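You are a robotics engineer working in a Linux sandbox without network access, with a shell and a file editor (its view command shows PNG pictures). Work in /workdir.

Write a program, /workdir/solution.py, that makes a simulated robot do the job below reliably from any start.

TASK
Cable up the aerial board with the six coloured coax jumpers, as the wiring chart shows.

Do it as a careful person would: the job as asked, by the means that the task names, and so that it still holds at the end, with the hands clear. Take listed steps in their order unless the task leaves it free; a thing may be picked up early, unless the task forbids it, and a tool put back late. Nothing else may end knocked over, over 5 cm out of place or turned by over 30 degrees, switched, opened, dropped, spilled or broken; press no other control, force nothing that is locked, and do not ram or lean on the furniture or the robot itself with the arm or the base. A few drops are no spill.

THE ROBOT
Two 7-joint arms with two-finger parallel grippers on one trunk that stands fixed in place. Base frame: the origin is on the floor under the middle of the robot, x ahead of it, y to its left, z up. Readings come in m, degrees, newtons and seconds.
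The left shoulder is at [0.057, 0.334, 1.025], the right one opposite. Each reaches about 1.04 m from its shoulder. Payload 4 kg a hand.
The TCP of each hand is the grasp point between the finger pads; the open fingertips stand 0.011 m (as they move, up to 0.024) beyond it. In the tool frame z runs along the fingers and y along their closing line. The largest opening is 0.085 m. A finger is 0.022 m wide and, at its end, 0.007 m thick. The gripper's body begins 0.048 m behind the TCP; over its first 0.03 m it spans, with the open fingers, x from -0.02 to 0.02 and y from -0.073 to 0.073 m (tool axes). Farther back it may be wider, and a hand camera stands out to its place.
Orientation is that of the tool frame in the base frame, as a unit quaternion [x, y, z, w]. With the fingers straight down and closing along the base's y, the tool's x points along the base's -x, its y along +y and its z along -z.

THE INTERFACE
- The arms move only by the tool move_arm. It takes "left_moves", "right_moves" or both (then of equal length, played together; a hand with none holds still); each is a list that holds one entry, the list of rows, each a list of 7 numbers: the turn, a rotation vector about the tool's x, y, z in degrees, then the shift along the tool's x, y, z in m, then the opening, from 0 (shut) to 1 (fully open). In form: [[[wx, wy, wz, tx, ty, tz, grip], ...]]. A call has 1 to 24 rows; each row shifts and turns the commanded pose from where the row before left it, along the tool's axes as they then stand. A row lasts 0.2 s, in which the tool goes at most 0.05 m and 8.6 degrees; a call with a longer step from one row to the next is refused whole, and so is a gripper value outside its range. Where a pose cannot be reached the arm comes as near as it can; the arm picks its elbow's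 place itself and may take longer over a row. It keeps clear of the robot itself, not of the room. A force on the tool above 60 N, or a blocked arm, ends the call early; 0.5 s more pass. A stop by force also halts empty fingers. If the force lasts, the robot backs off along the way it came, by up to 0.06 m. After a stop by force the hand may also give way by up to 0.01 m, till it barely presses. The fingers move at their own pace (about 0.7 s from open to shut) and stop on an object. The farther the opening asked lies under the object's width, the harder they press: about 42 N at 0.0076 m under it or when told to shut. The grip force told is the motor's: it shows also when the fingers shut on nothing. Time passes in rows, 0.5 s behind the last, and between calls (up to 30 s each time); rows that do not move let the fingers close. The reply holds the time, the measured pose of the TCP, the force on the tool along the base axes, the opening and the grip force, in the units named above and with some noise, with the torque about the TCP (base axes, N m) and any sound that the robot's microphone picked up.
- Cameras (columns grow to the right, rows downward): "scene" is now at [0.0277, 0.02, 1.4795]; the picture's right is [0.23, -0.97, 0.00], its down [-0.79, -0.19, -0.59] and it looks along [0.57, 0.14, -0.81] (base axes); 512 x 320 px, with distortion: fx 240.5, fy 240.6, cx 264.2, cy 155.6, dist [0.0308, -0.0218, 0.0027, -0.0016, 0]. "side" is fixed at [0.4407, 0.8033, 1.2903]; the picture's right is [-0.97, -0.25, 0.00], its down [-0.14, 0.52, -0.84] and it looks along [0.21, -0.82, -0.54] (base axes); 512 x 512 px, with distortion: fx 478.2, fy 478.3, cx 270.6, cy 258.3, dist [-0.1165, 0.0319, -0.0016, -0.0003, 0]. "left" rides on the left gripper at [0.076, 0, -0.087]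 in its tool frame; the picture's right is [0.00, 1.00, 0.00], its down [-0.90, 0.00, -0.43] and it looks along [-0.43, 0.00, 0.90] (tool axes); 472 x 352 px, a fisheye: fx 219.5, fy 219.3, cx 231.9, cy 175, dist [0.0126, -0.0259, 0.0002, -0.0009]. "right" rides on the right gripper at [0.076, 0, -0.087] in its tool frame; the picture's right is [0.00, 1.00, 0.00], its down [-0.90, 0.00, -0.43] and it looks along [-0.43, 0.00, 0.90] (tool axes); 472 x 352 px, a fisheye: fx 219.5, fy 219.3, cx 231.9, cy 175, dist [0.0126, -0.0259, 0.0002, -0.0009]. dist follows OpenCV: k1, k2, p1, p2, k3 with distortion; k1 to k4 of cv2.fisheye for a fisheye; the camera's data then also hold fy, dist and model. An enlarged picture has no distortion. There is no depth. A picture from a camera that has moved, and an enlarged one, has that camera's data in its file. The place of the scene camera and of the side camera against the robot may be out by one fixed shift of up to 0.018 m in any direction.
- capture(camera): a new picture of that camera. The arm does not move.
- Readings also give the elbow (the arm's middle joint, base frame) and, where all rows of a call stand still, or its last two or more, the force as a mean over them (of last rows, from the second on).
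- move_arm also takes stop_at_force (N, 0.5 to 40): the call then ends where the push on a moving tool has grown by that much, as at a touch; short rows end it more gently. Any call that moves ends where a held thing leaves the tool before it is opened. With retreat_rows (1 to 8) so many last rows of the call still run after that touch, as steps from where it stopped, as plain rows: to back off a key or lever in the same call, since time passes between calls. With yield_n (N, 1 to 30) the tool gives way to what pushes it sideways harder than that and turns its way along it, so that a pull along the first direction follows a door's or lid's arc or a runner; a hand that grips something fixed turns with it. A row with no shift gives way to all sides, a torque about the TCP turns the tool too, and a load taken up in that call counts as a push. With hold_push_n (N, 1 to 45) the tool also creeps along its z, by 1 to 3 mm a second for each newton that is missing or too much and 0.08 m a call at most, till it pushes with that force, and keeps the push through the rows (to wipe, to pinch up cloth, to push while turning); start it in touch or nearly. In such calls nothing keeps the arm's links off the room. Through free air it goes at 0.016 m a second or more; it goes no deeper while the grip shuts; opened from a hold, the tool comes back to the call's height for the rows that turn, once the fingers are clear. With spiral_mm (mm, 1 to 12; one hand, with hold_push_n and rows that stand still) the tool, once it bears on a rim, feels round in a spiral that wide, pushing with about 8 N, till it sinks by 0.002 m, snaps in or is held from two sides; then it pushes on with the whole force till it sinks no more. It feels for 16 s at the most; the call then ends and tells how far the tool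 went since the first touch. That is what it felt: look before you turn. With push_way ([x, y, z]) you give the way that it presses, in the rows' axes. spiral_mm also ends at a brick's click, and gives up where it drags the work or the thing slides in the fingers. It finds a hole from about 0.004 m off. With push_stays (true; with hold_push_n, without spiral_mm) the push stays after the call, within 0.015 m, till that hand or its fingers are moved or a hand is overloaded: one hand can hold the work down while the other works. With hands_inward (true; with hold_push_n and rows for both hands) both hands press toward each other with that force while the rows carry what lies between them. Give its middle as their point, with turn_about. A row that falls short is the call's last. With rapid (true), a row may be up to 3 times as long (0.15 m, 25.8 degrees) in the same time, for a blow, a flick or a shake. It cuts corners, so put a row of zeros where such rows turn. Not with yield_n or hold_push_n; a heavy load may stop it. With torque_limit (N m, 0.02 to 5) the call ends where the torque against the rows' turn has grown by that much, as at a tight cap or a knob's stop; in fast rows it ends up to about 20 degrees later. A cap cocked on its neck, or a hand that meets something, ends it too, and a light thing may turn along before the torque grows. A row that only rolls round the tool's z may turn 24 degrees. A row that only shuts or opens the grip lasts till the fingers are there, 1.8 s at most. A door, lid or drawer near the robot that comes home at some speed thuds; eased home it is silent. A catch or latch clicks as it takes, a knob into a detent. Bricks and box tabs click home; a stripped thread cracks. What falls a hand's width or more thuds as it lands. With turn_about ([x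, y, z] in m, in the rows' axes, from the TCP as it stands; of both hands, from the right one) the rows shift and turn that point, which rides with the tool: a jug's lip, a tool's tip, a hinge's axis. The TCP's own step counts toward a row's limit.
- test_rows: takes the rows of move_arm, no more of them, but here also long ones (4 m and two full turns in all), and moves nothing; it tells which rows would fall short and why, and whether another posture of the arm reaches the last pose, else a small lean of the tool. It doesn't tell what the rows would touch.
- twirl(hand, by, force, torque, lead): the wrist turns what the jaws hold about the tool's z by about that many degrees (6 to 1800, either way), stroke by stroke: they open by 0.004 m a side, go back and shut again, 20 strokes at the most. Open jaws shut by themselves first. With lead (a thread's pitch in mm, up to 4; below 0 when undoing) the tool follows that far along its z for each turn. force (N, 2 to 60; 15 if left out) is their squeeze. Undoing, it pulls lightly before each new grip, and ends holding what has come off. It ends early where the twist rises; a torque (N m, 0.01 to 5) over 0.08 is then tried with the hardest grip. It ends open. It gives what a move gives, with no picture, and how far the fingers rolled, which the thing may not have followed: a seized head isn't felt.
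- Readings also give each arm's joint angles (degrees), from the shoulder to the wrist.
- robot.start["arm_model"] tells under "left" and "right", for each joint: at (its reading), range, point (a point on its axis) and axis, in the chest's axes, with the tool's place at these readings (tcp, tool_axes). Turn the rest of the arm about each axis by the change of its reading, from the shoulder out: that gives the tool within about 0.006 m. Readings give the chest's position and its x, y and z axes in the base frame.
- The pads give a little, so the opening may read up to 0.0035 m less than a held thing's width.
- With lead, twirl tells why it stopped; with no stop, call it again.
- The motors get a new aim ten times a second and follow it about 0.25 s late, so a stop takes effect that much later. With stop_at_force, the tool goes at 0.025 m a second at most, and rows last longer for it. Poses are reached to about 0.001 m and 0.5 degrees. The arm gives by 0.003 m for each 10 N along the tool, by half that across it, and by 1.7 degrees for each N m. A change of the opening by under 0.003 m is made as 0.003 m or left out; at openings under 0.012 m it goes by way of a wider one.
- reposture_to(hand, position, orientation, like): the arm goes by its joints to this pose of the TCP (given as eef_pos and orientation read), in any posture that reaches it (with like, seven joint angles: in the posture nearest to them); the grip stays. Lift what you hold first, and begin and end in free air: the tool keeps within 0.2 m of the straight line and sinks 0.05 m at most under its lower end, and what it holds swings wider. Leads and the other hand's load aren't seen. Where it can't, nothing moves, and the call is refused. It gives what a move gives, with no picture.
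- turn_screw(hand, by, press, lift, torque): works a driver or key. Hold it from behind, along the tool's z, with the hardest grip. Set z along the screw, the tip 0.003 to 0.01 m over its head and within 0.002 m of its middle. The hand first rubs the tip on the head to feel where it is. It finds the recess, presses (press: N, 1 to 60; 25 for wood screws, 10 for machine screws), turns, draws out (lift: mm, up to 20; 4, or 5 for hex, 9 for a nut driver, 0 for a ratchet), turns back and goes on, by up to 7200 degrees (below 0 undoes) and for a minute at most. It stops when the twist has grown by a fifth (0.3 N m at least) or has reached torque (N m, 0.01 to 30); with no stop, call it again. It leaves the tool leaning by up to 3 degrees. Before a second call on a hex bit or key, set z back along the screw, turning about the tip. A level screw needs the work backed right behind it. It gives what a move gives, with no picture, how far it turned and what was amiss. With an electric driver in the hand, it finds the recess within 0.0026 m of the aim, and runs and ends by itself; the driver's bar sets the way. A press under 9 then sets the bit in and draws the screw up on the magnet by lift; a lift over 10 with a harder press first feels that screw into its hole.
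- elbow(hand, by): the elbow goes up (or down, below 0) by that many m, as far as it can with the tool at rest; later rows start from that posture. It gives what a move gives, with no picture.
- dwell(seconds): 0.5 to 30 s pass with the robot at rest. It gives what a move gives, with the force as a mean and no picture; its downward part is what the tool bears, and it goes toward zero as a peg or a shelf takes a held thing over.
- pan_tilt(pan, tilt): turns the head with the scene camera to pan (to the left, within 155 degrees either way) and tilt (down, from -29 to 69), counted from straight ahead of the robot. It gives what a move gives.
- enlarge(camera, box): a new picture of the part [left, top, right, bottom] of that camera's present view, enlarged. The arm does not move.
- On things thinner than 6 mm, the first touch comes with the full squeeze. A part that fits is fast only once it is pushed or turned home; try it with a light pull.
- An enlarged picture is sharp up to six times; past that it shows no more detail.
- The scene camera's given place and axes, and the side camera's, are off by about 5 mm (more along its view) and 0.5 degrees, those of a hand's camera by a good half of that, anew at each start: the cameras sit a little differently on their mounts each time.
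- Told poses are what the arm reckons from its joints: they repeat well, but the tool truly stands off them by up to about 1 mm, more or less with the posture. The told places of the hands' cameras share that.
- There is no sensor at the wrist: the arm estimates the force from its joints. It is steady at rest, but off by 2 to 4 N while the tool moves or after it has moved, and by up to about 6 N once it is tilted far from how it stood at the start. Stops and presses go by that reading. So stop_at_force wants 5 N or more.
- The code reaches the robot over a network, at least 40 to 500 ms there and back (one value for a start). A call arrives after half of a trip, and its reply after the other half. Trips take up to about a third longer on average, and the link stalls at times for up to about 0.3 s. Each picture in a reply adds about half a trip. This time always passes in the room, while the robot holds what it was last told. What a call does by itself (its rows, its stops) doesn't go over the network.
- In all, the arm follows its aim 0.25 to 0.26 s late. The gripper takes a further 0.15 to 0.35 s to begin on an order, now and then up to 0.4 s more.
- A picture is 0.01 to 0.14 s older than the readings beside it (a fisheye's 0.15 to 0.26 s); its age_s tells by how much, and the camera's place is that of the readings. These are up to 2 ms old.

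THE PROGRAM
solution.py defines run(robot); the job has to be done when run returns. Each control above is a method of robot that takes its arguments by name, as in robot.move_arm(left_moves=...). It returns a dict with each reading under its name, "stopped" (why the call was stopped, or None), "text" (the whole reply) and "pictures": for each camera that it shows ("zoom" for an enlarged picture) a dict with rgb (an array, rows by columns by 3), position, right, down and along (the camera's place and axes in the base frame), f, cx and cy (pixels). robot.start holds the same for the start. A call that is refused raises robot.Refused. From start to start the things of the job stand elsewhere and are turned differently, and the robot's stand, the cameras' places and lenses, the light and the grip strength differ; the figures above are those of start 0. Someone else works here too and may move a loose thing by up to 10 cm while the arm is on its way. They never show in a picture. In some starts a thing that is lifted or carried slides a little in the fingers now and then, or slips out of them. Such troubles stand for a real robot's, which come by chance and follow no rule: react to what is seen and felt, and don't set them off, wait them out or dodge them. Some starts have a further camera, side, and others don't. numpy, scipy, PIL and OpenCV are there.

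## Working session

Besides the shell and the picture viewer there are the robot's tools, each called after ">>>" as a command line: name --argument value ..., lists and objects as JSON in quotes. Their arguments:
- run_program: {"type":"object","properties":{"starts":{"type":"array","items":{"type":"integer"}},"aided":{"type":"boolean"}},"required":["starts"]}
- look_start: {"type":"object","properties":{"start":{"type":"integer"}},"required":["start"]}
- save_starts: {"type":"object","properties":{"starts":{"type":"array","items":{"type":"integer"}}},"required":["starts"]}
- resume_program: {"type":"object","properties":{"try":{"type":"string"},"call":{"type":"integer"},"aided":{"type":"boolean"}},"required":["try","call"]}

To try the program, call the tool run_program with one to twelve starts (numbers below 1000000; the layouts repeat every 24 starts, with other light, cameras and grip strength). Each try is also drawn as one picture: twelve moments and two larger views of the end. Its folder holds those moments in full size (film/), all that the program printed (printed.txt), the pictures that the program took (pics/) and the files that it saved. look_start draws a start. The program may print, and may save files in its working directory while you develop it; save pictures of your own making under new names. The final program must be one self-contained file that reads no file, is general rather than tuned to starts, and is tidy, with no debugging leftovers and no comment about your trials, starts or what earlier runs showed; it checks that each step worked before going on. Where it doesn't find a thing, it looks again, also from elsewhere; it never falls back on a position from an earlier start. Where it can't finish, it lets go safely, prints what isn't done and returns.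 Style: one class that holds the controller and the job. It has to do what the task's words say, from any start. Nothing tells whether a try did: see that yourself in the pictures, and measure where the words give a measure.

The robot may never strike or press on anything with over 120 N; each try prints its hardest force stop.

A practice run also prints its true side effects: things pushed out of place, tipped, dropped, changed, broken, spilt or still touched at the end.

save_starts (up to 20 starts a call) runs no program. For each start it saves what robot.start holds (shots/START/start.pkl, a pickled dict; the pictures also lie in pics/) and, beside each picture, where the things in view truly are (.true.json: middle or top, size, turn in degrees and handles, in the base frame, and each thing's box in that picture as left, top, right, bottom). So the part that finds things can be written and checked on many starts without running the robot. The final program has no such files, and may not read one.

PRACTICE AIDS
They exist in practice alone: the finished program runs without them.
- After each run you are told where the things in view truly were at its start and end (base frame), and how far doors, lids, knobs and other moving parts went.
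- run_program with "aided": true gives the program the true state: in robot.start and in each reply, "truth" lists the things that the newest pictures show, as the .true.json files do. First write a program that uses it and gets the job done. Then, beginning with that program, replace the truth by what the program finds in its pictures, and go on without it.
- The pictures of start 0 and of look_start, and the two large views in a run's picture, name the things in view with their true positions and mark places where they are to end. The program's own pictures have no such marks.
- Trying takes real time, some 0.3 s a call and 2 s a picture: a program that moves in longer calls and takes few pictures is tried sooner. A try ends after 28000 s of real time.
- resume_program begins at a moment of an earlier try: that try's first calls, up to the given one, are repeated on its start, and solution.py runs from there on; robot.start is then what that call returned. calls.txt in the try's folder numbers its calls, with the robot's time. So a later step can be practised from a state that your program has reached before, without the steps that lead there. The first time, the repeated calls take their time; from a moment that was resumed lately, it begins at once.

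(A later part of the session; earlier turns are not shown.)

View /workdir/v/m.png

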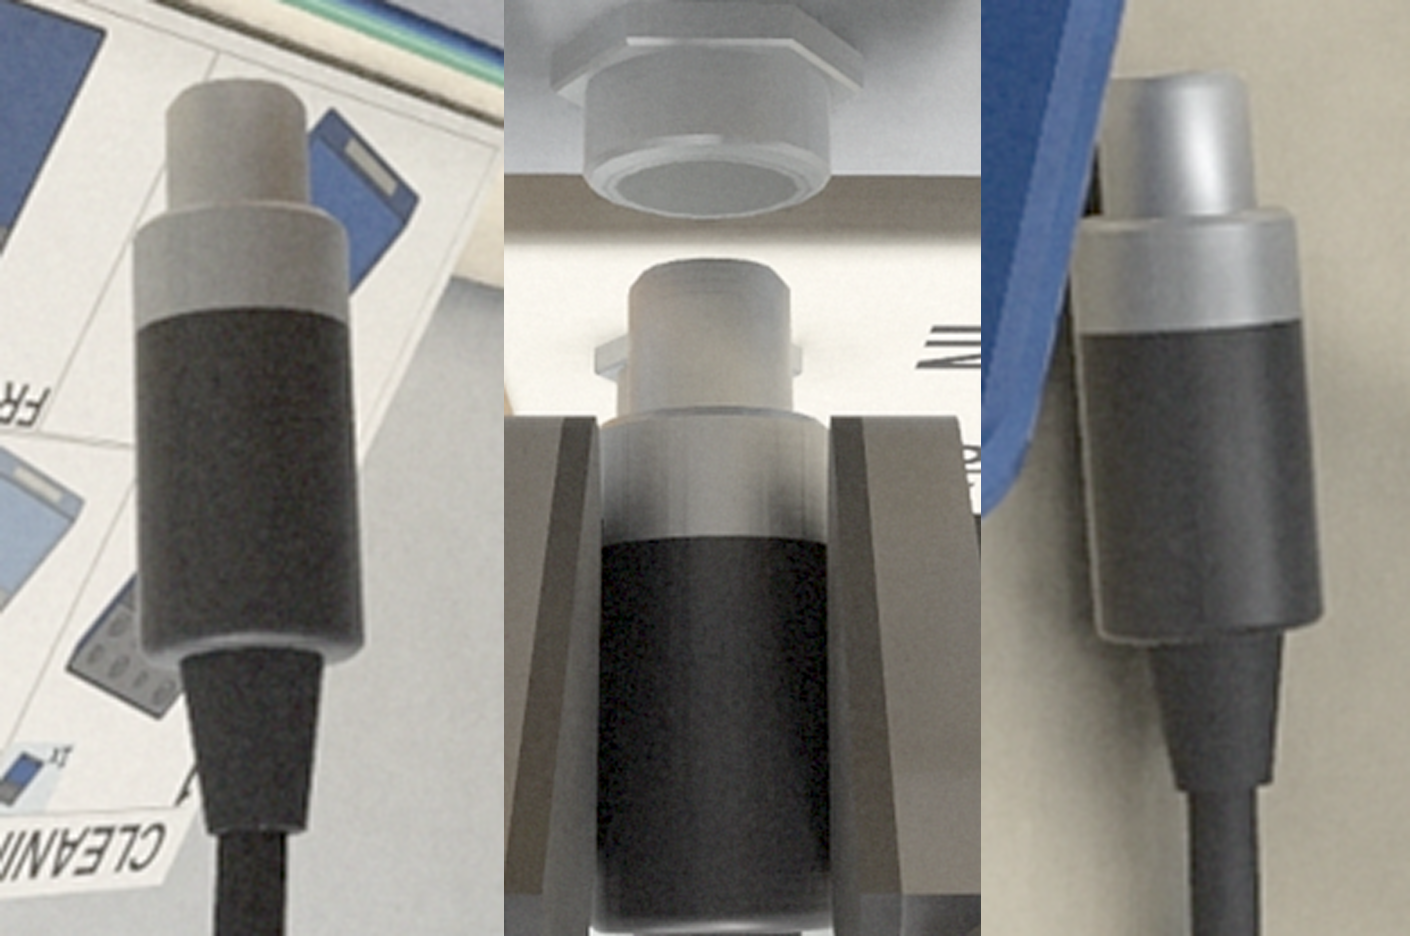

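```bash
cd /workdir && ls && ls dev runs && cat dev/base.py
```

```text
dev
pics
runs
shots
solution.py
start0
v
dev:
ba.py
ba0.pkl
base.py
cam.py
kin.py
mont.py

runs:
002_start1
004_start0
005_start0
006_start0
007_start0
008_start0
009_start0
010_start0
011_start0
import time, pickle, os
import numpy as np, cv2
from scipy.spatial.transform import Rotation as Rot

def unit(v):
    v=np.asarray(v,float); return v/np.linalg.norm(v)
DOWN=np.diag([-1.,1.,-1.])
class Ctl:
    def __init__(s,robot):
        s.r=robot; s.last=robot.start; s.cmd={}; s.grip={}
        for h in ('left','right'):
            s.sync(h); s.grip[h]=min(1,s.last[h+'_finger_gap']/0.085)
        s.n=0; s.store=[]
    def pose(s,h):
        return np.array(s.last[h+'_eef_pos']),Rot.from_quat(s.last[h+'_orientation']).as_matrix()
    def sync(s,h): s.cmd[h]=s.pose(h)
    def rows(s,h,p,R,grip,step=0.045,ang=8,n=None):
        p0,R0=s.cmd[h]
        rv=Rot.from_matrix(R0.T@R).as_rotvec()
        if n is None: n=max(1,int(np.ceil(max(np.linalg.norm(p-p0)/step,np.degrees(np.linalg.norm(rv))/ang))))
        out=[]
        for i in range(n):
            Ri=R0@Rot.from_rotvec(rv*i/n).as_matrix()
            out.append([float(x) for x in (*np.degrees(rv/n),*(Ri.T@(p-p0)/n),grip)])
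        return out
    def go(s,h,p=None,R=None,grip=None,step=0.045,ang=8,**kw):
        p=s.cmd[h][0] if p is None else np.array(p,float); R=s.cmd[h][1] if R is None else R
        if grip is not None: s.grip[h]=grip
        rows=s.rows(h,p,R,s.grip[h],step,ang)
        for i in range(0,len(rows),24):
            s.last=s.r.move_arm(**{h+'_moves':[rows[i:i+24]]},**kw)
            if s.last['stopped']:
                print('STOP',s.last['stopped']); s.sync(h); return s.last
        s.cmd[h]=(p,R)
        q,Q=s.pose(h)
        print(h,'err',np.round((q-p)*1000,1),np.round(np.degrees(Rot.from_matrix(Q@R.T).as_rotvec()),1),'F',s.last[h+'_force'],'gap',s.last[h+'_finger_gap'],'t',s.last['clock'])
        return s.last
    def keep(s,tag,rep):
        s.store.append((tag,rep)); pickle.dump(s.store,open('store.pkl','wb')); return rep
    def cap(s,cam,tag=''):
        return s.keep(tag,s.r.capture(camera=cam))
    def zoom(s,cam,box,tag=''):
        return s.keep(tag,s.r.enlarge(camera=cam,box=[int(b) for b in box]))
def camaxes(c): return np.array([c['right'],c['down'],c['along']])
def project(c,P):
    P=np.asarray(P,float); q=(P-c['position'])@camaxes(c).T
    m=c.get('model'); f=c['f']; fy=c.get('fy',f)
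    if m=='fisheye':
        r=np.hypot(q[...,0],q[...,1])+1e-12; t=np.arctan2(r,q[...,2]); k=c['dist']
        td=t*(1+k[0]*t**2+k[1]*t**4+k[2]*t**6+k[3]*t**8); x=q[...,0]/r*td; y=q[...,1]/r*td
    else:
        x=q[...,0]/q[...,2]; y=q[...,1]/q[...,2]
        if m=='radial':
            k1,k2,p1,p2,k3=c['dist']; r2=x*x+y*y; g=1+k1*r2+k2*r2**2+k3*r2**3
            x,y=x*g+2*p1*x*y+p2*(r2+2*x*x),y*g+p1*(r2+2*y*y)+2*p2*x*y
    return np.stack([f*x+c['cx'],fy*y+c['cy']],-1)
def look(c,cam,P,size):
    if cam in ('left','right'):
        p,R=c.pose(cam); d=dict(position=p+R@[0.076,0,-0.087],right=R@[0,1,0],down=R@[-.903,0,-.43],along=R@[-.43,0,.903],f=219.5,cx=231.9,cy=175,model='fisheye',dist=[0.0126, -0.0259, 0.0002, -0.0009]); W,H=472,352
    else:
        d=c.r.start['pictures'][cam] if cam in c.r.start['pictures'] else CAMS[cam]; H,W=(320,512) if cam=='scene' else (512,512)
    u,v=project(d,P); h=d['f']*size/2/np.linalg.norm(np.array(P)-d['position'])
    return c.zoom(cam,[max(0,u-h),max(0,v-h),min(W,u+h),min(H,v+h)])
CAMS={'side':{'position': np.array([0.4407, 0.8033, 1.2903]), 'right': [-0.9671, -0.2545,  0.    ], 'down': [-0.1363,  0.5179, -0.8445], 'along': [ 0.2149, -0.8167, -0.5356], 'f': 478.2, 'cx': 270.6, 'cy': 258.3, 'fy': 478.3, 'dist': [-0.1165,  0.0319, -0.0016, -0.0003,  0.    ], 'model': 'radial'},
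'scene':{'position': np.array([0.0277, 0.02  , 1.4795]), 'right': [ 0.2315, -0.9728,  0.    ], 'down': [-0.7851, -0.1868, -0.5905], 'along': [ 0.5744,  0.1367, -0.8071], 'f': 240.5, 'cx': 264.2, 'cy': 155.6, 'fy': 240.6, 'dist': [ 0.0308, -0.0218,  0.0027, -0.0016,  0.    ], 'model': 'radial'}}
def tool(yaw,tilt):
    """x axis heads toward yaw; tilt>0 swings z toward yaw (camera goes on top)."""
    a=np.array([np.cos(np.radians(yaw)),np.sin(np.radians(yaw)),0]); t=np.radians(tilt); Z=np.array([0,0,1.])
    z=a*np.sin(t)-Z*np.cos(t); x=a*np.cos(t)+Z*np.sin(t)
    return np.c_[x,np.cross(z,x),z]
def rotm(a,t):
    K=np.array([[0,-a[2],a[1]],[a[2],0,-a[0]],[-a[1],a[0],0]]); return np.eye(3)+np.sin(t)*K+(1-np.cos(t))*K@K
class Arm:
    def __init__(s,start,h):
        m=start['arm_model'][h]; C=np.array(start['chest axes']).T; o=np.array(start['chest position'])
        s.at=np.radians(m['at']); s.rng=np.radians(m['range']); s.pt=np.array(m['point'])@C.T+o
        s.ax=np.array(m['axis'])@C.T; s.ax/=np.linalg.norm(s.ax,axis=1,keepdims=True)
        s.tcp=C@m['tcp']+o; s.R=Rot.from_matrix(C@np.array(m['tool_axes']).T).as_matrix()
    def fk(s,q):
        R=np.eye(3); t=np.zeros(3); P=[];A=[]
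        for i in range(7):
            P.append(R@s.pt[i]+t); A.append(R@s.ax[i])
            Q=rotm(s.ax[i],q[i]-s.at[i]); t=t+R@(s.pt[i]-Q@s.pt[i]); R=R@Q
        return R@s.tcp+t,R@s.R,np.array(P),np.array(A)
    def ik(s,p,R,q0,pref=None,it=60,margin=np.radians(3)):
        q=np.array(q0,float)
        for k in range(it):
            t,Q,P,A=s.fk(q); e=np.r_[p-t,0.3*Rot.from_matrix(R@Q.T).as_rotvec()]
            J=np.r_[np.cross(A,t-P).T,0.3*A.T]
            Ji=J.T@np.linalg.inv(J@J.T+1e-4*np.eye(6)); dq=Ji@e
            if pref is not None and k<it-15: dq+=0.2*(np.eye(7)-Ji@J)@(pref-q)
            dq*=min(1,0.4/np.abs(dq).max()); q=np.clip(q+dq,s.rng[:,0]+margin,s.rng[:,1]-margin)
            if np.linalg.norm(e)<1e-4 and (pref is None or k>=it-15): break
        return q,np.linalg.norm(e)
HOME=np.radians([10,50,0,80,0,50,0.])
def solve(A,p,R,q_now=None):
    best=None
    for j5,j6,j7 in ((0,50,0),(-60,60,-60),(60,60,60),(0,50,-120),(0,50,120),(-110,30,-40),(0,-30,0)):
        q0=HOME.copy(); q0[4:]=np.radians([j5,j6,j7])
        q,e=A.ik(p,R,q0,q0)
        if e<1e-3:
            cost=np.sum((np.array([1,1,2,.3,.5,.5,.5])*(q-HOME))**2)+(0 if q_now is None else 0.3*np.sum((q-q_now)**2))
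            if best is None or cost<best[0]: best=(cost,q)
    return None if best is None else best[1]
def jump(c,h,p,R,q=None):
    if not hasattr(c,'arms'): c.arms={k:Arm(c.r.start if 'arm_model' in c.r.start else pickle.load(open('/workdir/shots/0/start.pkl','rb')),k) for k in ('left','right')}
    p=np.array(p,float)
    if q is None: q=solve(c.arms[h],p,R,np.radians(c.last[h+'_joint angles']))
    if q is None: print('NO IK',p); return None
    t0=c.last['clock']
    try: c.last=c.r.reposture_to(hand=h,position=[float(x) for x in p],orientation=[float(x) for x in Rot.from_matrix(R).as_quat()],like=[float(x) for x in np.degrees(q)])
    except c.r.Refused as e: print('REFUSED',e,np.degrees(q).round()); return None
    a,Q=c.pose(h); c.cmd[h]=(p,R)
    print(h,'jump',np.degrees(q).round(),np.round(c.last[h+'_joint angles']),'err',np.round((a-p)*1000,1),np.round(np.degrees(Rot.from_matrix(Q@R.T).as_rotvec()),1),'dt %.1f'%(c.last['clock']-t0),c.last['stopped'])
    return c.last
SOCK=np.array([[661.05,216.03],[659.12,144.06],[657.6,84.32],[655.8,16.49],[654.76,-27.41],[653.52,-71.37],[582.16,218.07],[580.77,166.22],[578.51,84.4],[577.13,30.5],[575.91,-15.42],[574.77,-61.26]])/1000
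SOCK=np.c_[SOCK,np.full(12,0.7907)]
def lean(head,tilt=45): return tool(head+180,-tilt)
def plugs(rep,col): return [t for t in rep['truth'] if t['name']==col+' coax plug']
def both(c,tl,tr,step=0.03,ang=6):
    n=max(len(c.rows('left',*tl,0,step,ang)),len(c.rows('right',*tr,0,step,ang)))
    L=c.rows('left',*tl,c.grip['left'],n=n); Rr=c.rows('right',*tr,c.grip['right'],n=n)
    for i in range(0,n,24): c.last=c.r.move_arm(left_moves=[L[i:i+24]],right_moves=[Rr[i:i+24]])
    c.cmd['left']=tl; c.cmd['right']=tr
    for h in ('left','right'):
        q,Q=c.pose(h); p,R=c.cmd[h]; print(h,'err',np.round((q-p)*1000,1),np.round(np.degrees(Rot.from_matrix(Q@R.T).as_rotvec()),1),c.last[h+'_joint angles'],c.last['stopped'])
def tail(r): return r['text'].split('head pan, tilt')[1].split('\n',1)[-1]
```

```bash
cd /workdir && cat dev/cam.py dev/ba.py dev/mont.py; cat solution.py | tail -120
```

```text
import numpy as np, cv2, json
def load(path):
    d=json.load(open(path[:-4]+'.json')); d={k:(np.array(v) if isinstance(v,list) else v) for k,v in d.items()}
    d['rgb']=cv2.imread(path)[:,:,::-1].copy(); return d
def axes(c): return np.array([c['right'],c['down'],c['along']])
def project(c,P):
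    P=np.asarray(P,float); q=(P-c['position'])@axes(c).T
    m=c.get('model'); f=c['f']; fy=c.get('fy',f)
    if m=='fisheye':
        r=np.hypot(q[...,0],q[...,1])+1e-12; t=np.arctan2(r,q[...,2]); k=c['dist']
        td=t*(1+k[0]*t**2+k[1]*t**4+k[2]*t**6+k[3]*t**8); x=q[...,0]/r*td; y=q[...,1]/r*td
    else:
        x=q[...,0]/q[...,2]; y=q[...,1]/q[...,2]
        if m=='radial':
            k1,k2,p1,p2,k3=c['dist']; r2=x*x+y*y; g=1+k1*r2+k2*r2**2+k3*r2**3
            x,y=x*g+2*p1*x*y+p2*(r2+2*x*x),y*g+p1*(r2+2*y*y)+2*p2*x*y
    return np.stack([f*x+c['cx'],fy*y+c['cy']],-1)
def ray(c,uv):
    uv=np.asarray(uv,float).reshape(-1,1,2); m=c.get('model')
    K=np.array([[c['f'],0,c['cx']],[0,c.get('fy',c['f']),c['cy']],[0,0,1]])
    if m=='fisheye': n=cv2.fisheye.undistortPoints(uv,K,np.array(c['dist']))
    else: n=cv2.undistortPoints(uv,K,np.array(c['dist']) if m else None)
    d=np.c_[n.reshape(-1,2),np.ones(len(uv))]@axes(c); return d/np.linalg.norm(d,axis=1,keepdims=True)
def onplane(c,uv,z):
    d=ray(c,uv); return c['position']+d*((z-c['position'][2])/d[:,2])[:,None]
def tri(obs):
    A=np.zeros((3,3)); b=np.zeros(3)
    for c,uv in obs:
        d=ray(c,uv)[0]; M=np.eye(3)-np.outer(d,d); A+=M; b+=M@c['position']
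    return np.linalg.solve(A,b)
def ortho(c,z,x0,x1,y0,y1,res):
    X,Y=np.meshgrid(np.arange(x1,x0,-res),np.arange(y1,y0,-res),indexing='ij')
    uv=project(c,np.stack([X,Y,np.full_like(X,z)],-1)).astype(np.float32)
    return cv2.remap(c['rgb'],uv[...,0],uv[...,1],cv2.INTER_CUBIC)
import sys; sys.path.insert(0,'dev')
from cam import *; import pickle
from scipy.optimize import least_squares
from scipy.spatial.transform import Rotation as Rot
np.set_printoptions(precision=2,suppress=True,linewidth=200)
S=pickle.load(open('runs/008_start0/store.pkl','rb'))
V=[(t,list(r['pictures'].values())[0]) for t,r in S]
ys=np.array([133,60,0,-68,-112,-156,133,80,0,-54,-100,-147])*1e-3+0.081
P=np.array([[0.656 if i<6 else 0.577,ys[i],0.798 if i<6 else 0.793] for i in range(12)]); P[:,0]+=(ys-0.081)*0.03
def patch(c,p,half,res):
    g=np.arange(-half,half+res/2,res); X,Y=np.meshgrid(g,g,indexing='ij')
    uv=project(c,p+np.stack([X,Y,0*X],-1)).astype(np.float32)
    H,W=c['rgb'].shape[:2]
    if uv.min()<0 or uv[...,0].max()>W-1 or uv[...,1].max()>H-1: return None
    return cv2.remap(c['rgb'].astype(np.float32).mean(2),uv[...,0],uv[...,1],cv2.INTER_CUBIC)
res=0.0002
g=np.arange(-35,36)*res; r=np.hypot(*np.meshgrid(g,g))
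R0=0.0048
def kern(R0):
    K=(r-R0)*np.exp(-((r-R0)/0.0006)**2/2); K[K>0]/=K[K>0].sum(); K[K<0]/=-K[K<0].sum(); return K.astype(np.float32)
K=kern(R0)
def detect(c,p,search):
    im=patch(c,p,search+0.007,res)
    if im is None: return None
    s=cv2.matchTemplate(np.log(im.clip(0)+20),K,cv2.TM_CCORR); i,j=np.unravel_index(s.argmax(),s.shape)
    if min(i,j)==0 or max(i,j)==len(s)-1: return None
    di=0.5*(s[i-1,j]-s[i+1,j])/(s[i-1,j]-2*s[i,j]+s[i+1,j]); dj=0.5*(s[i,j-1]-s[i,j+1])/(s[i,j-1]-2*s[i,j]+s[i,j+1])
    return p+np.array([i+di-(len(s)-1)/2,j+dj-(len(s)-1)/2,0])*res,s[i,j]
def fix(c,e):
    c=dict(c); A=axes(c); c['position']=c['position']+e[:3]@A; A=Rot.from_rotvec(e[3:]).as_matrix().T@A; c['right'],c['down'],c['along']=A; return c
E={k:np.zeros(6) for k in ('left','right','scene')}
for it,search in enumerate((0.008,0.003,0.002)):
    obs=[]
    for vi,(t,c) in enumerate(V):
        cc=fix(c,E[t])
        for k in range(12):
            d=detect(cc,P[k],search if t!='scene' else max(search,0.012 if it==0 else 0))
            if d and d[1]>0.25: obs.append((vi,k,project(cc,d[0]),d[1]))
    def un(x): return x[:36].reshape(12,3),{k:x[36+6*i:42+6*i] for i,k in enumerate(E)}
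    def f(x,raw=False):
        P,E=un(x); C=[fix(c,E[t]) for t,c in V]
        o=np.array([(project(C[vi],P[k])-uv)/C[vi]['f']*np.linalg.norm(P[k]-C[vi]['position'])*1000 for vi,k,uv,s in obs])
        return o if raw else np.r_[o.ravel(),x[36:]*10]
    x=least_squares(f,np.r_[P.ravel(),*E.values()],loss='cauchy',f_scale=0.5,x_scale=1e-3).x
    P,E=un(x); o=f(x,True); print(len(obs),np.median(np.hypot(*o.T)))
print(P*1000); 
for k in E: print(k,E[k][:3]*1000,np.degrees(E[k][3:]))
for vi in range(len(V)):
    m=[i for i,ob in enumerate(obs) if ob[0]==vi]
    if m: print(vi,V[vi][0],'model' in V[vi][1],len(m),np.median(o[m],0),o[m].std(0))
u=P[[0,6]].mean(0)-P[[5,11]].mean(0)
a=np.polyfit(P[:6,1],P[:6,0],1)[0]/2+np.polyfit(P[6:,1],P[6:,0],1)[0]/2; print(np.degrees(-a))
Q=Rot.from_rotvec([0,0,np.arctan(a)]).apply(P-P[8]); print(Q*1000)
pickle.dump((P,E),open('dev/ba0.pkl','wb'))
ims=[]
for vi in (2,4,8,12,14,16):
    c=fix(V[vi][1],E[V[vi][0]]); row=[]
    for k in range(12):
        im=patch(c,P[k],0.012,0.0002); row.append(np.zeros((121,121)) if im is None else im)
    ims.append(np.hstack(row))
cv2.imwrite('v/m.png',np.vstack(ims))
import sys,cv2,numpy as np
out=sys.argv[1]; cols=int(sys.argv[2]); S=int(sys.argv[3]); fs=sys.argv[4:]
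ims=[]
for f in fs:
    im=cv2.imread(f); k=S/max(im.shape[:2]); im=cv2.resize(im,None,fx=k,fy=k,interpolation=cv2.INTER_CUBIC if k>1 else cv2.INTER_AREA)
    cv2.putText(im,f.split('/')[-1][:-4],(4,16),0,0.5,(0,0,255),1); ims.append(im)
H=max(i.shape[0] for i in ims); W=max(i.shape[1] for i in ims)
ims=[cv2.copyMakeBorder(i,0,H-i.shape[0],0,W-i.shape[1],0) for i in ims]
while len(ims)%cols: ims.append(np.zeros_like(ims[0]))
cv2.imwrite(out,np.vstack([np.hstack(ims[r:r+cols]) for r in range(0,len(ims),cols)]))
        if n is None: n=max(1,int(np.ceil(max(np.linalg.norm(p-p0)/step,np.degrees(np.linalg.norm(rv))/ang))))
        out=[]
        for i in range(n):
            Ri=R0@Rot.from_rotvec(rv*i/n).as_matrix()
            out.append([float(x) for x in (*np.degrees(rv/n),*(Ri.T@(p-p0)/n),grip)])
        return out
    def go(s,h,p=None,R=None,grip=None,step=0.045,ang=8,**kw):
        p=s.cmd[h][0] if p is None else np.array(p,float); R=s.cmd[h][1] if R is None else R
        if grip is not None: s.grip[h]=grip
        rows=s.rows(h,p,R,s.grip[h],step,ang)
        for i in range(0,len(rows),24):
            s.last=s.r.move_arm(**{h+'_moves':[rows[i:i+24]]},**kw)
            if s.last['stopped']:
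                print('STOP',s.last['stopped']); s.sync(h); return s.last
        s.cmd[h]=(p,R)
        q,Q=s.pose(h)
        print(h,'err',np.round((q-p)*1000,1),np.round(np.degrees(Rot.from_matrix(Q@R.T).as_rotvec()),1),'F',s.last[h+'_force'],'gap',s.last[h+'_finger_gap'],'t',s.last['clock'])
        return s.last
    def keep(s,tag,rep):
        s.store.append((tag,rep)); pickle.dump(s.store,open('store.pkl','wb')); return rep
    def cap(s,cam,tag=''):
        return s.keep(tag,s.r.capture(camera=cam))
    def zoom(s,cam,box,tag=''):
        return s.keep(tag,s.r.enlarge(camera=cam,box=[int(b) for b in box]))
def camaxes(c): return np.array([c['right'],c['down'],c['along']])
def project(c,P):
    P=np.asarray(P,float); q=(P-c['position'])@camaxes(c).T
    m=c.get('model'); f=c['f']; fy=c.get('fy',f)
    if m=='fisheye':
        r=np.hypot(q[...,0],q[...,1])+1e-12; t=np.arctan2(r,q[...,2]); k=c['dist']
        td=t*(1+k[0]*t**2+k[1]*t**4+k[2]*t**6+k[3]*t**8); x=q[...,0]/r*td; y=q[...,1]/r*td
    else:
        x=q[...,0]/q[...,2]; y=q[...,1]/q[...,2]
        if m=='radial':
            k1,k2,p1,p2,k3=c['dist']; r2=x*x+y*y; g=1+k1*r2+k2*r2**2+k3*r2**3
            x,y=x*g+2*p1*x*y+p2*(r2+2*x*x),y*g+p1*(r2+2*y*y)+2*p2*x*y
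    return np.stack([f*x+c['cx'],fy*y+c['cy']],-1)
def look(c,cam,P,size):
    if cam in ('left','right'):
        p,R=c.pose(cam); d=dict(position=p+R@[0.076,0,-0.087],right=R@[0,1,0],down=R@[-.903,0,-.43],along=R@[-.43,0,.903],f=219.5,cx=231.9,cy=175,model='fisheye',dist=[0.0126, -0.0259, 0.0002, -0.0009]); W,H=472,352
    else:
        d=c.r.start['pictures'][cam] if cam in c.r.start['pictures'] else CAMS[cam]; H,W=(320,512) if cam=='scene' else (512,512)
    u,v=project(d,P); h=d['f']*size/2/np.linalg.norm(np.array(P)-d['position'])
    return c.zoom(cam,[max(0,u-h),max(0,v-h),min(W,u+h),min(H,v+h)])
CAMS={'side':{'position': np.array([0.4407, 0.8033, 1.2903]), 'right': [-0.9671, -0.2545,  0.    ], 'down': [-0.1363,  0.5179, -0.8445], 'along': [ 0.2149, -0.8167, -0.5356], 'f': 478.2, 'cx': 270.6, 'cy': 258.3, 'fy': 478.3, 'dist': [-0.1165,  0.0319, -0.0016, -0.0003,  0.    ], 'model': 'radial'},
'scene':{'position': np.array([0.0277, 0.02  , 1.4795]), 'right': [ 0.2315, -0.9728,  0.    ], 'down': [-0.7851, -0.1868, -0.5905], 'along': [ 0.5744,  0.1367, -0.8071], 'f': 240.5, 'cx': 264.2, 'cy': 155.6, 'fy': 240.6, 'dist': [ 0.0308, -0.0218,  0.0027, -0.0016,  0.    ], 'model': 'radial'}}
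def tool(yaw,tilt):
    """x axis heads toward yaw; tilt>0 swings z toward yaw (camera goes on top)."""
    a=np.array([np.cos(np.radians(yaw)),np.sin(np.radians(yaw)),0]); t=np.radians(tilt); Z=np.array([0,0,1.])
    z=a*np.sin(t)-Z*np.cos(t); x=a*np.cos(t)+Z*np.sin(t)
    return np.c_[x,np.cross(z,x),z]
def rotm(a,t):
    K=np.array([[0,-a[2],a[1]],[a[2],0,-a[0]],[-a[1],a[0],0]]); return np.eye(3)+np.sin(t)*K+(1-np.cos(t))*K@K
class Arm:
    def __init__(s,start,h):
        m=start['arm_model'][h]; C=np.array(start['chest axes']).T; o=np.array(start['chest position'])
        s.at=np.radians(m['at']); s.rng=np.radians(m['range']); s.pt=np.array(m['point'])@C.T+o
        s.ax=np.array(m['axis'])@C.T; s.ax/=np.linalg.norm(s.ax,axis=1,keepdims=True)
        s.tcp=C@m['tcp']+o; s.R=Rot.from_matrix(C@np.array(m['tool_axes']).T).as_matrix()
    def fk(s,q):
        R=np.eye(3); t=np.zeros(3); P=[];A=[]
        for i in range(7):
            P.append(R@s.pt[i]+t); A.append(R@s.ax[i])
            Q=rotm(s.ax[i],q[i]-s.at[i]); t=t+R@(s.pt[i]-Q@s.pt[i]); R=R@Q
        return R@s.tcp+t,R@s.R,np.array(P),np.array(A)
    def ik(s,p,R,q0,pref=None,it=60,margin=np.radians(3)):
        q=np.array(q0,float)
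        for k in range(it):
            t,Q,P,A=s.fk(q); e=np.r_[p-t,0.3*Rot.from_matrix(R@Q.T).as_rotvec()]
            J=np.r_[np.cross(A,t-P).T,0.3*A.T]
            Ji=J.T@np.linalg.inv(J@J.T+1e-4*np.eye(6)); dq=Ji@e
            if pref is not None and k<it-15: dq+=0.2*(np.eye(7)-Ji@J)@(pref-q)
            dq*=min(1,0.4/np.abs(dq).max()); q=np.clip(q+dq,s.rng[:,0]+margin,s.rng[:,1]-margin)
            if np.linalg.norm(e)<1e-4 and (pref is None or k>=it-15): break
        return q,np.linalg.norm(e)
HOME=np.radians([10,50,0,80,0,50,0.])
def solve(A,p,R,q_now=None):
    best=None
    for j5,j6,j7 in ((0,50,0),(-60,60,-60),(60,60,60),(0,50,-120),(0,50,120),(-110,30,-40),(0,-30,0)):
        q0=HOME.copy(); q0[4:]=np.radians([j5,j6,j7])
        q,e=A.ik(p,R,q0,q0)
        if e<1e-3:
            cost=np.sum((np.array([1,1,2,.3,.5,.5,.5])*(q-HOME))**2)+(0 if q_now is None else 0.3*np.sum((q-q_now)**2))
            if best is None or cost<best[0]: best=(cost,q)
    return None if best is None else best[1]
def jump(c,h,p,R,q=None):
    if not hasattr(c,'arms'): c.arms={k:Arm(c.r.start if 'arm_model' in c.r.start else pickle.load(open('/workdir/shots/0/start.pkl','rb')),k) for k in ('left','right')}
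    p=np.array(p,float)
    if q is None: q=solve(c.arms[h],p,R,np.radians(c.last[h+'_joint angles']))
    if q is None: print('NO IK',p); return None
    t0=c.last['clock']
    try: c.last=c.r.reposture_to(hand=h,position=[float(x) for x in p],orientation=[float(x) for x in Rot.from_matrix(R).as_quat()],like=[float(x) for x in np.degrees(q)])
    except c.r.Refused as e: print('REFUSED',e,np.degrees(q).round()); return None
    a,Q=c.pose(h); c.cmd[h]=(p,R)
    print(h,'jump',np.degrees(q).round(),np.round(c.last[h+'_joint angles']),'err',np.round((a-p)*1000,1),np.round(np.degrees(Rot.from_matrix(Q@R.T).as_rotvec()),1),'dt %.1f'%(c.last['clock']-t0),c.last['stopped'])
    return c.last
SOCK=np.array([[661.05,216.03],[659.12,144.06],[657.6,84.32],[655.8,16.49],[654.76,-27.41],[653.52,-71.37],[582.16,218.07],[580.77,166.22],[578.51,84.4],[577.13,30.5],[575.91,-15.42],[574.77,-61.26]])/1000
SOCK=np.c_[SOCK,np.full(12,0.7907)]
def lean(head,tilt=45): return tool(head+180,-tilt)
def plugs(rep,col): return [t for t in rep['truth'] if t['name']==col+' coax plug']
def both(c,tl,tr,step=0.03,ang=6):
    n=max(len(c.rows('left',*tl,0,step,ang)),len(c.rows('right',*tr,0,step,ang)))
    L=c.rows('left',*tl,c.grip['left'],n=n); Rr=c.rows('right',*tr,c.grip['right'],n=n)
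    for i in range(0,n,24): c.last=c.r.move_arm(left_moves=[L[i:i+24]],right_moves=[Rr[i:i+24]])
    c.cmd['left']=tl; c.cmd['right']=tr
    for h in ('left','right'):
        q,Q=c.pose(h); p,R=c.cmd[h]; print(h,'err',np.round((q-p)*1000,1),np.round(np.degrees(Rot.from_matrix(Q@R.T).as_rotvec()),1),c.last[h+'_joint angles'],c.last['stopped'])
def tail(r): return r['text'].split('head pan, tilt')[1].split('\n',1)[-1]
def run(robot):
    c=Ctl(robot); c.grip['left']=0;c.grip['right']=0
    off={'left':np.array([-4.74802124e-03, -2.19220090e-05,  2.09987098e-02])}
    k='left'; s=0; R=lean(-90)
    import io,contextlib
    def go(d):
        with contextlib.redirect_stdout(io.StringIO()): r=c.go(k,SOCK[s]+[0,0,0.022]+np.array(d)/1000-R@off[k],R,step=0.005)
        return r,np.round((c.pose(k)[0]-(SOCK[s]+[0,0,0.022]-R@off[k]))*1000,1)
    for dx,dy in [(0,0),(1,0),(2,0),(3,0),(4,0),(-1,0),(-2,0),(-3,0),(-4,0),(0,1),(0,2),(0,3),(0,4),(0,-1),(0,-2),(0,-3),(0,-4)]:
        r,p0=go([dx,dy,3]); r,p1=go([dx,dy,-10]); f1=r['left_force']; r,p2=go([dx,dy,-26])
        print(dx,dy,p0,p1,f1,p2,r['left_force'],'snap' in r['text'])
        go([dx,dy,8])
```

View /workdir/start0/pics/000_scene.png

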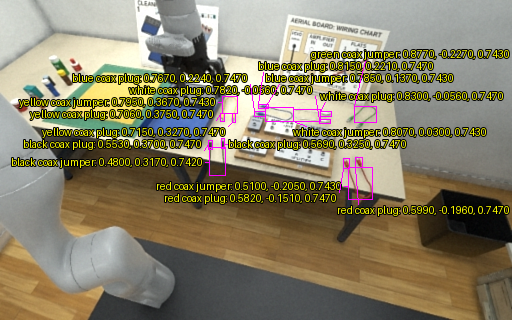

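```bash
cd /workdir && ls runs/008_start0/pics | grep png | head -40; ls runs/009_start0/pics | grep png | tr '\n' ' '; ls runs/005_start0/pics | grep png | tr '\n' ' '; ls runs/004_start0/pics | grep png| tr '\n' ' '; ls runs/002_start1/pics | grep png| tr '\n' ' '; python dev/mont.py v/m.png 4 380 runs/009_start0/pics/0{37,39,42,49,53,65,70,74}_*.png
```

```text
000_left.png
000_right.png
000_scene.png
000_side.png
001_zoom.png
005_left.png
006_zoom.png
010_left.png
011_zoom.png
015_left.png
016_zoom.png
020_left.png
021_zoom.png
024_left.png
025_zoom.png
029_left.png
030_zoom.png
034_left.png
035_zoom.png
039_left.png
040_zoom.png
044_left.png
045_zoom.png
052_right.png
053_zoom.png
057_right.png
058_zoom.png
062_right.png
063_zoom.png
066_right.png
068_zoom.png
071_right.png
072_zoom.png
076_right.png
077_zoom.png
081_right.png
082_zoom.png
086_right.png
087_zoom.png
091_right.png
031_zoom.png 036_right.png 037_zoom.png 039_zoom.png 042_zoom.png 043_zoom.png 045_zoom.png 048_left.png 049_zoom.png 050_right.png 051_zoom.png 053_zoom.png 065_zoom.png 070_zoom.png 072_zoom.png 074_zoom.png 086_zoom.png 091_zoom.png 093_zoom.png 000_left.png 000_right.png 000_scene.png 000_side.png 005_left.png 006_zoom.png 012_zoom.png 013_zoom.png 015_zoom.png 016_left.png 019_zoom.png 020_left.png 021_zoom.png 023_zoom.png 024_left.png 025_zoom.png 000_left.png 000_right.png 000_scene.png 000_side.png 001_zoom.png 002_zoom.png 004_left.png 005_zoom.png 008_left.png 009_zoom.png 010_zoom.png 014_left.png 015_zoom.png 016_zoom.png 017_zoom.png 000_left.png 000_right.png 000_scene.png 000_side.png 
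```

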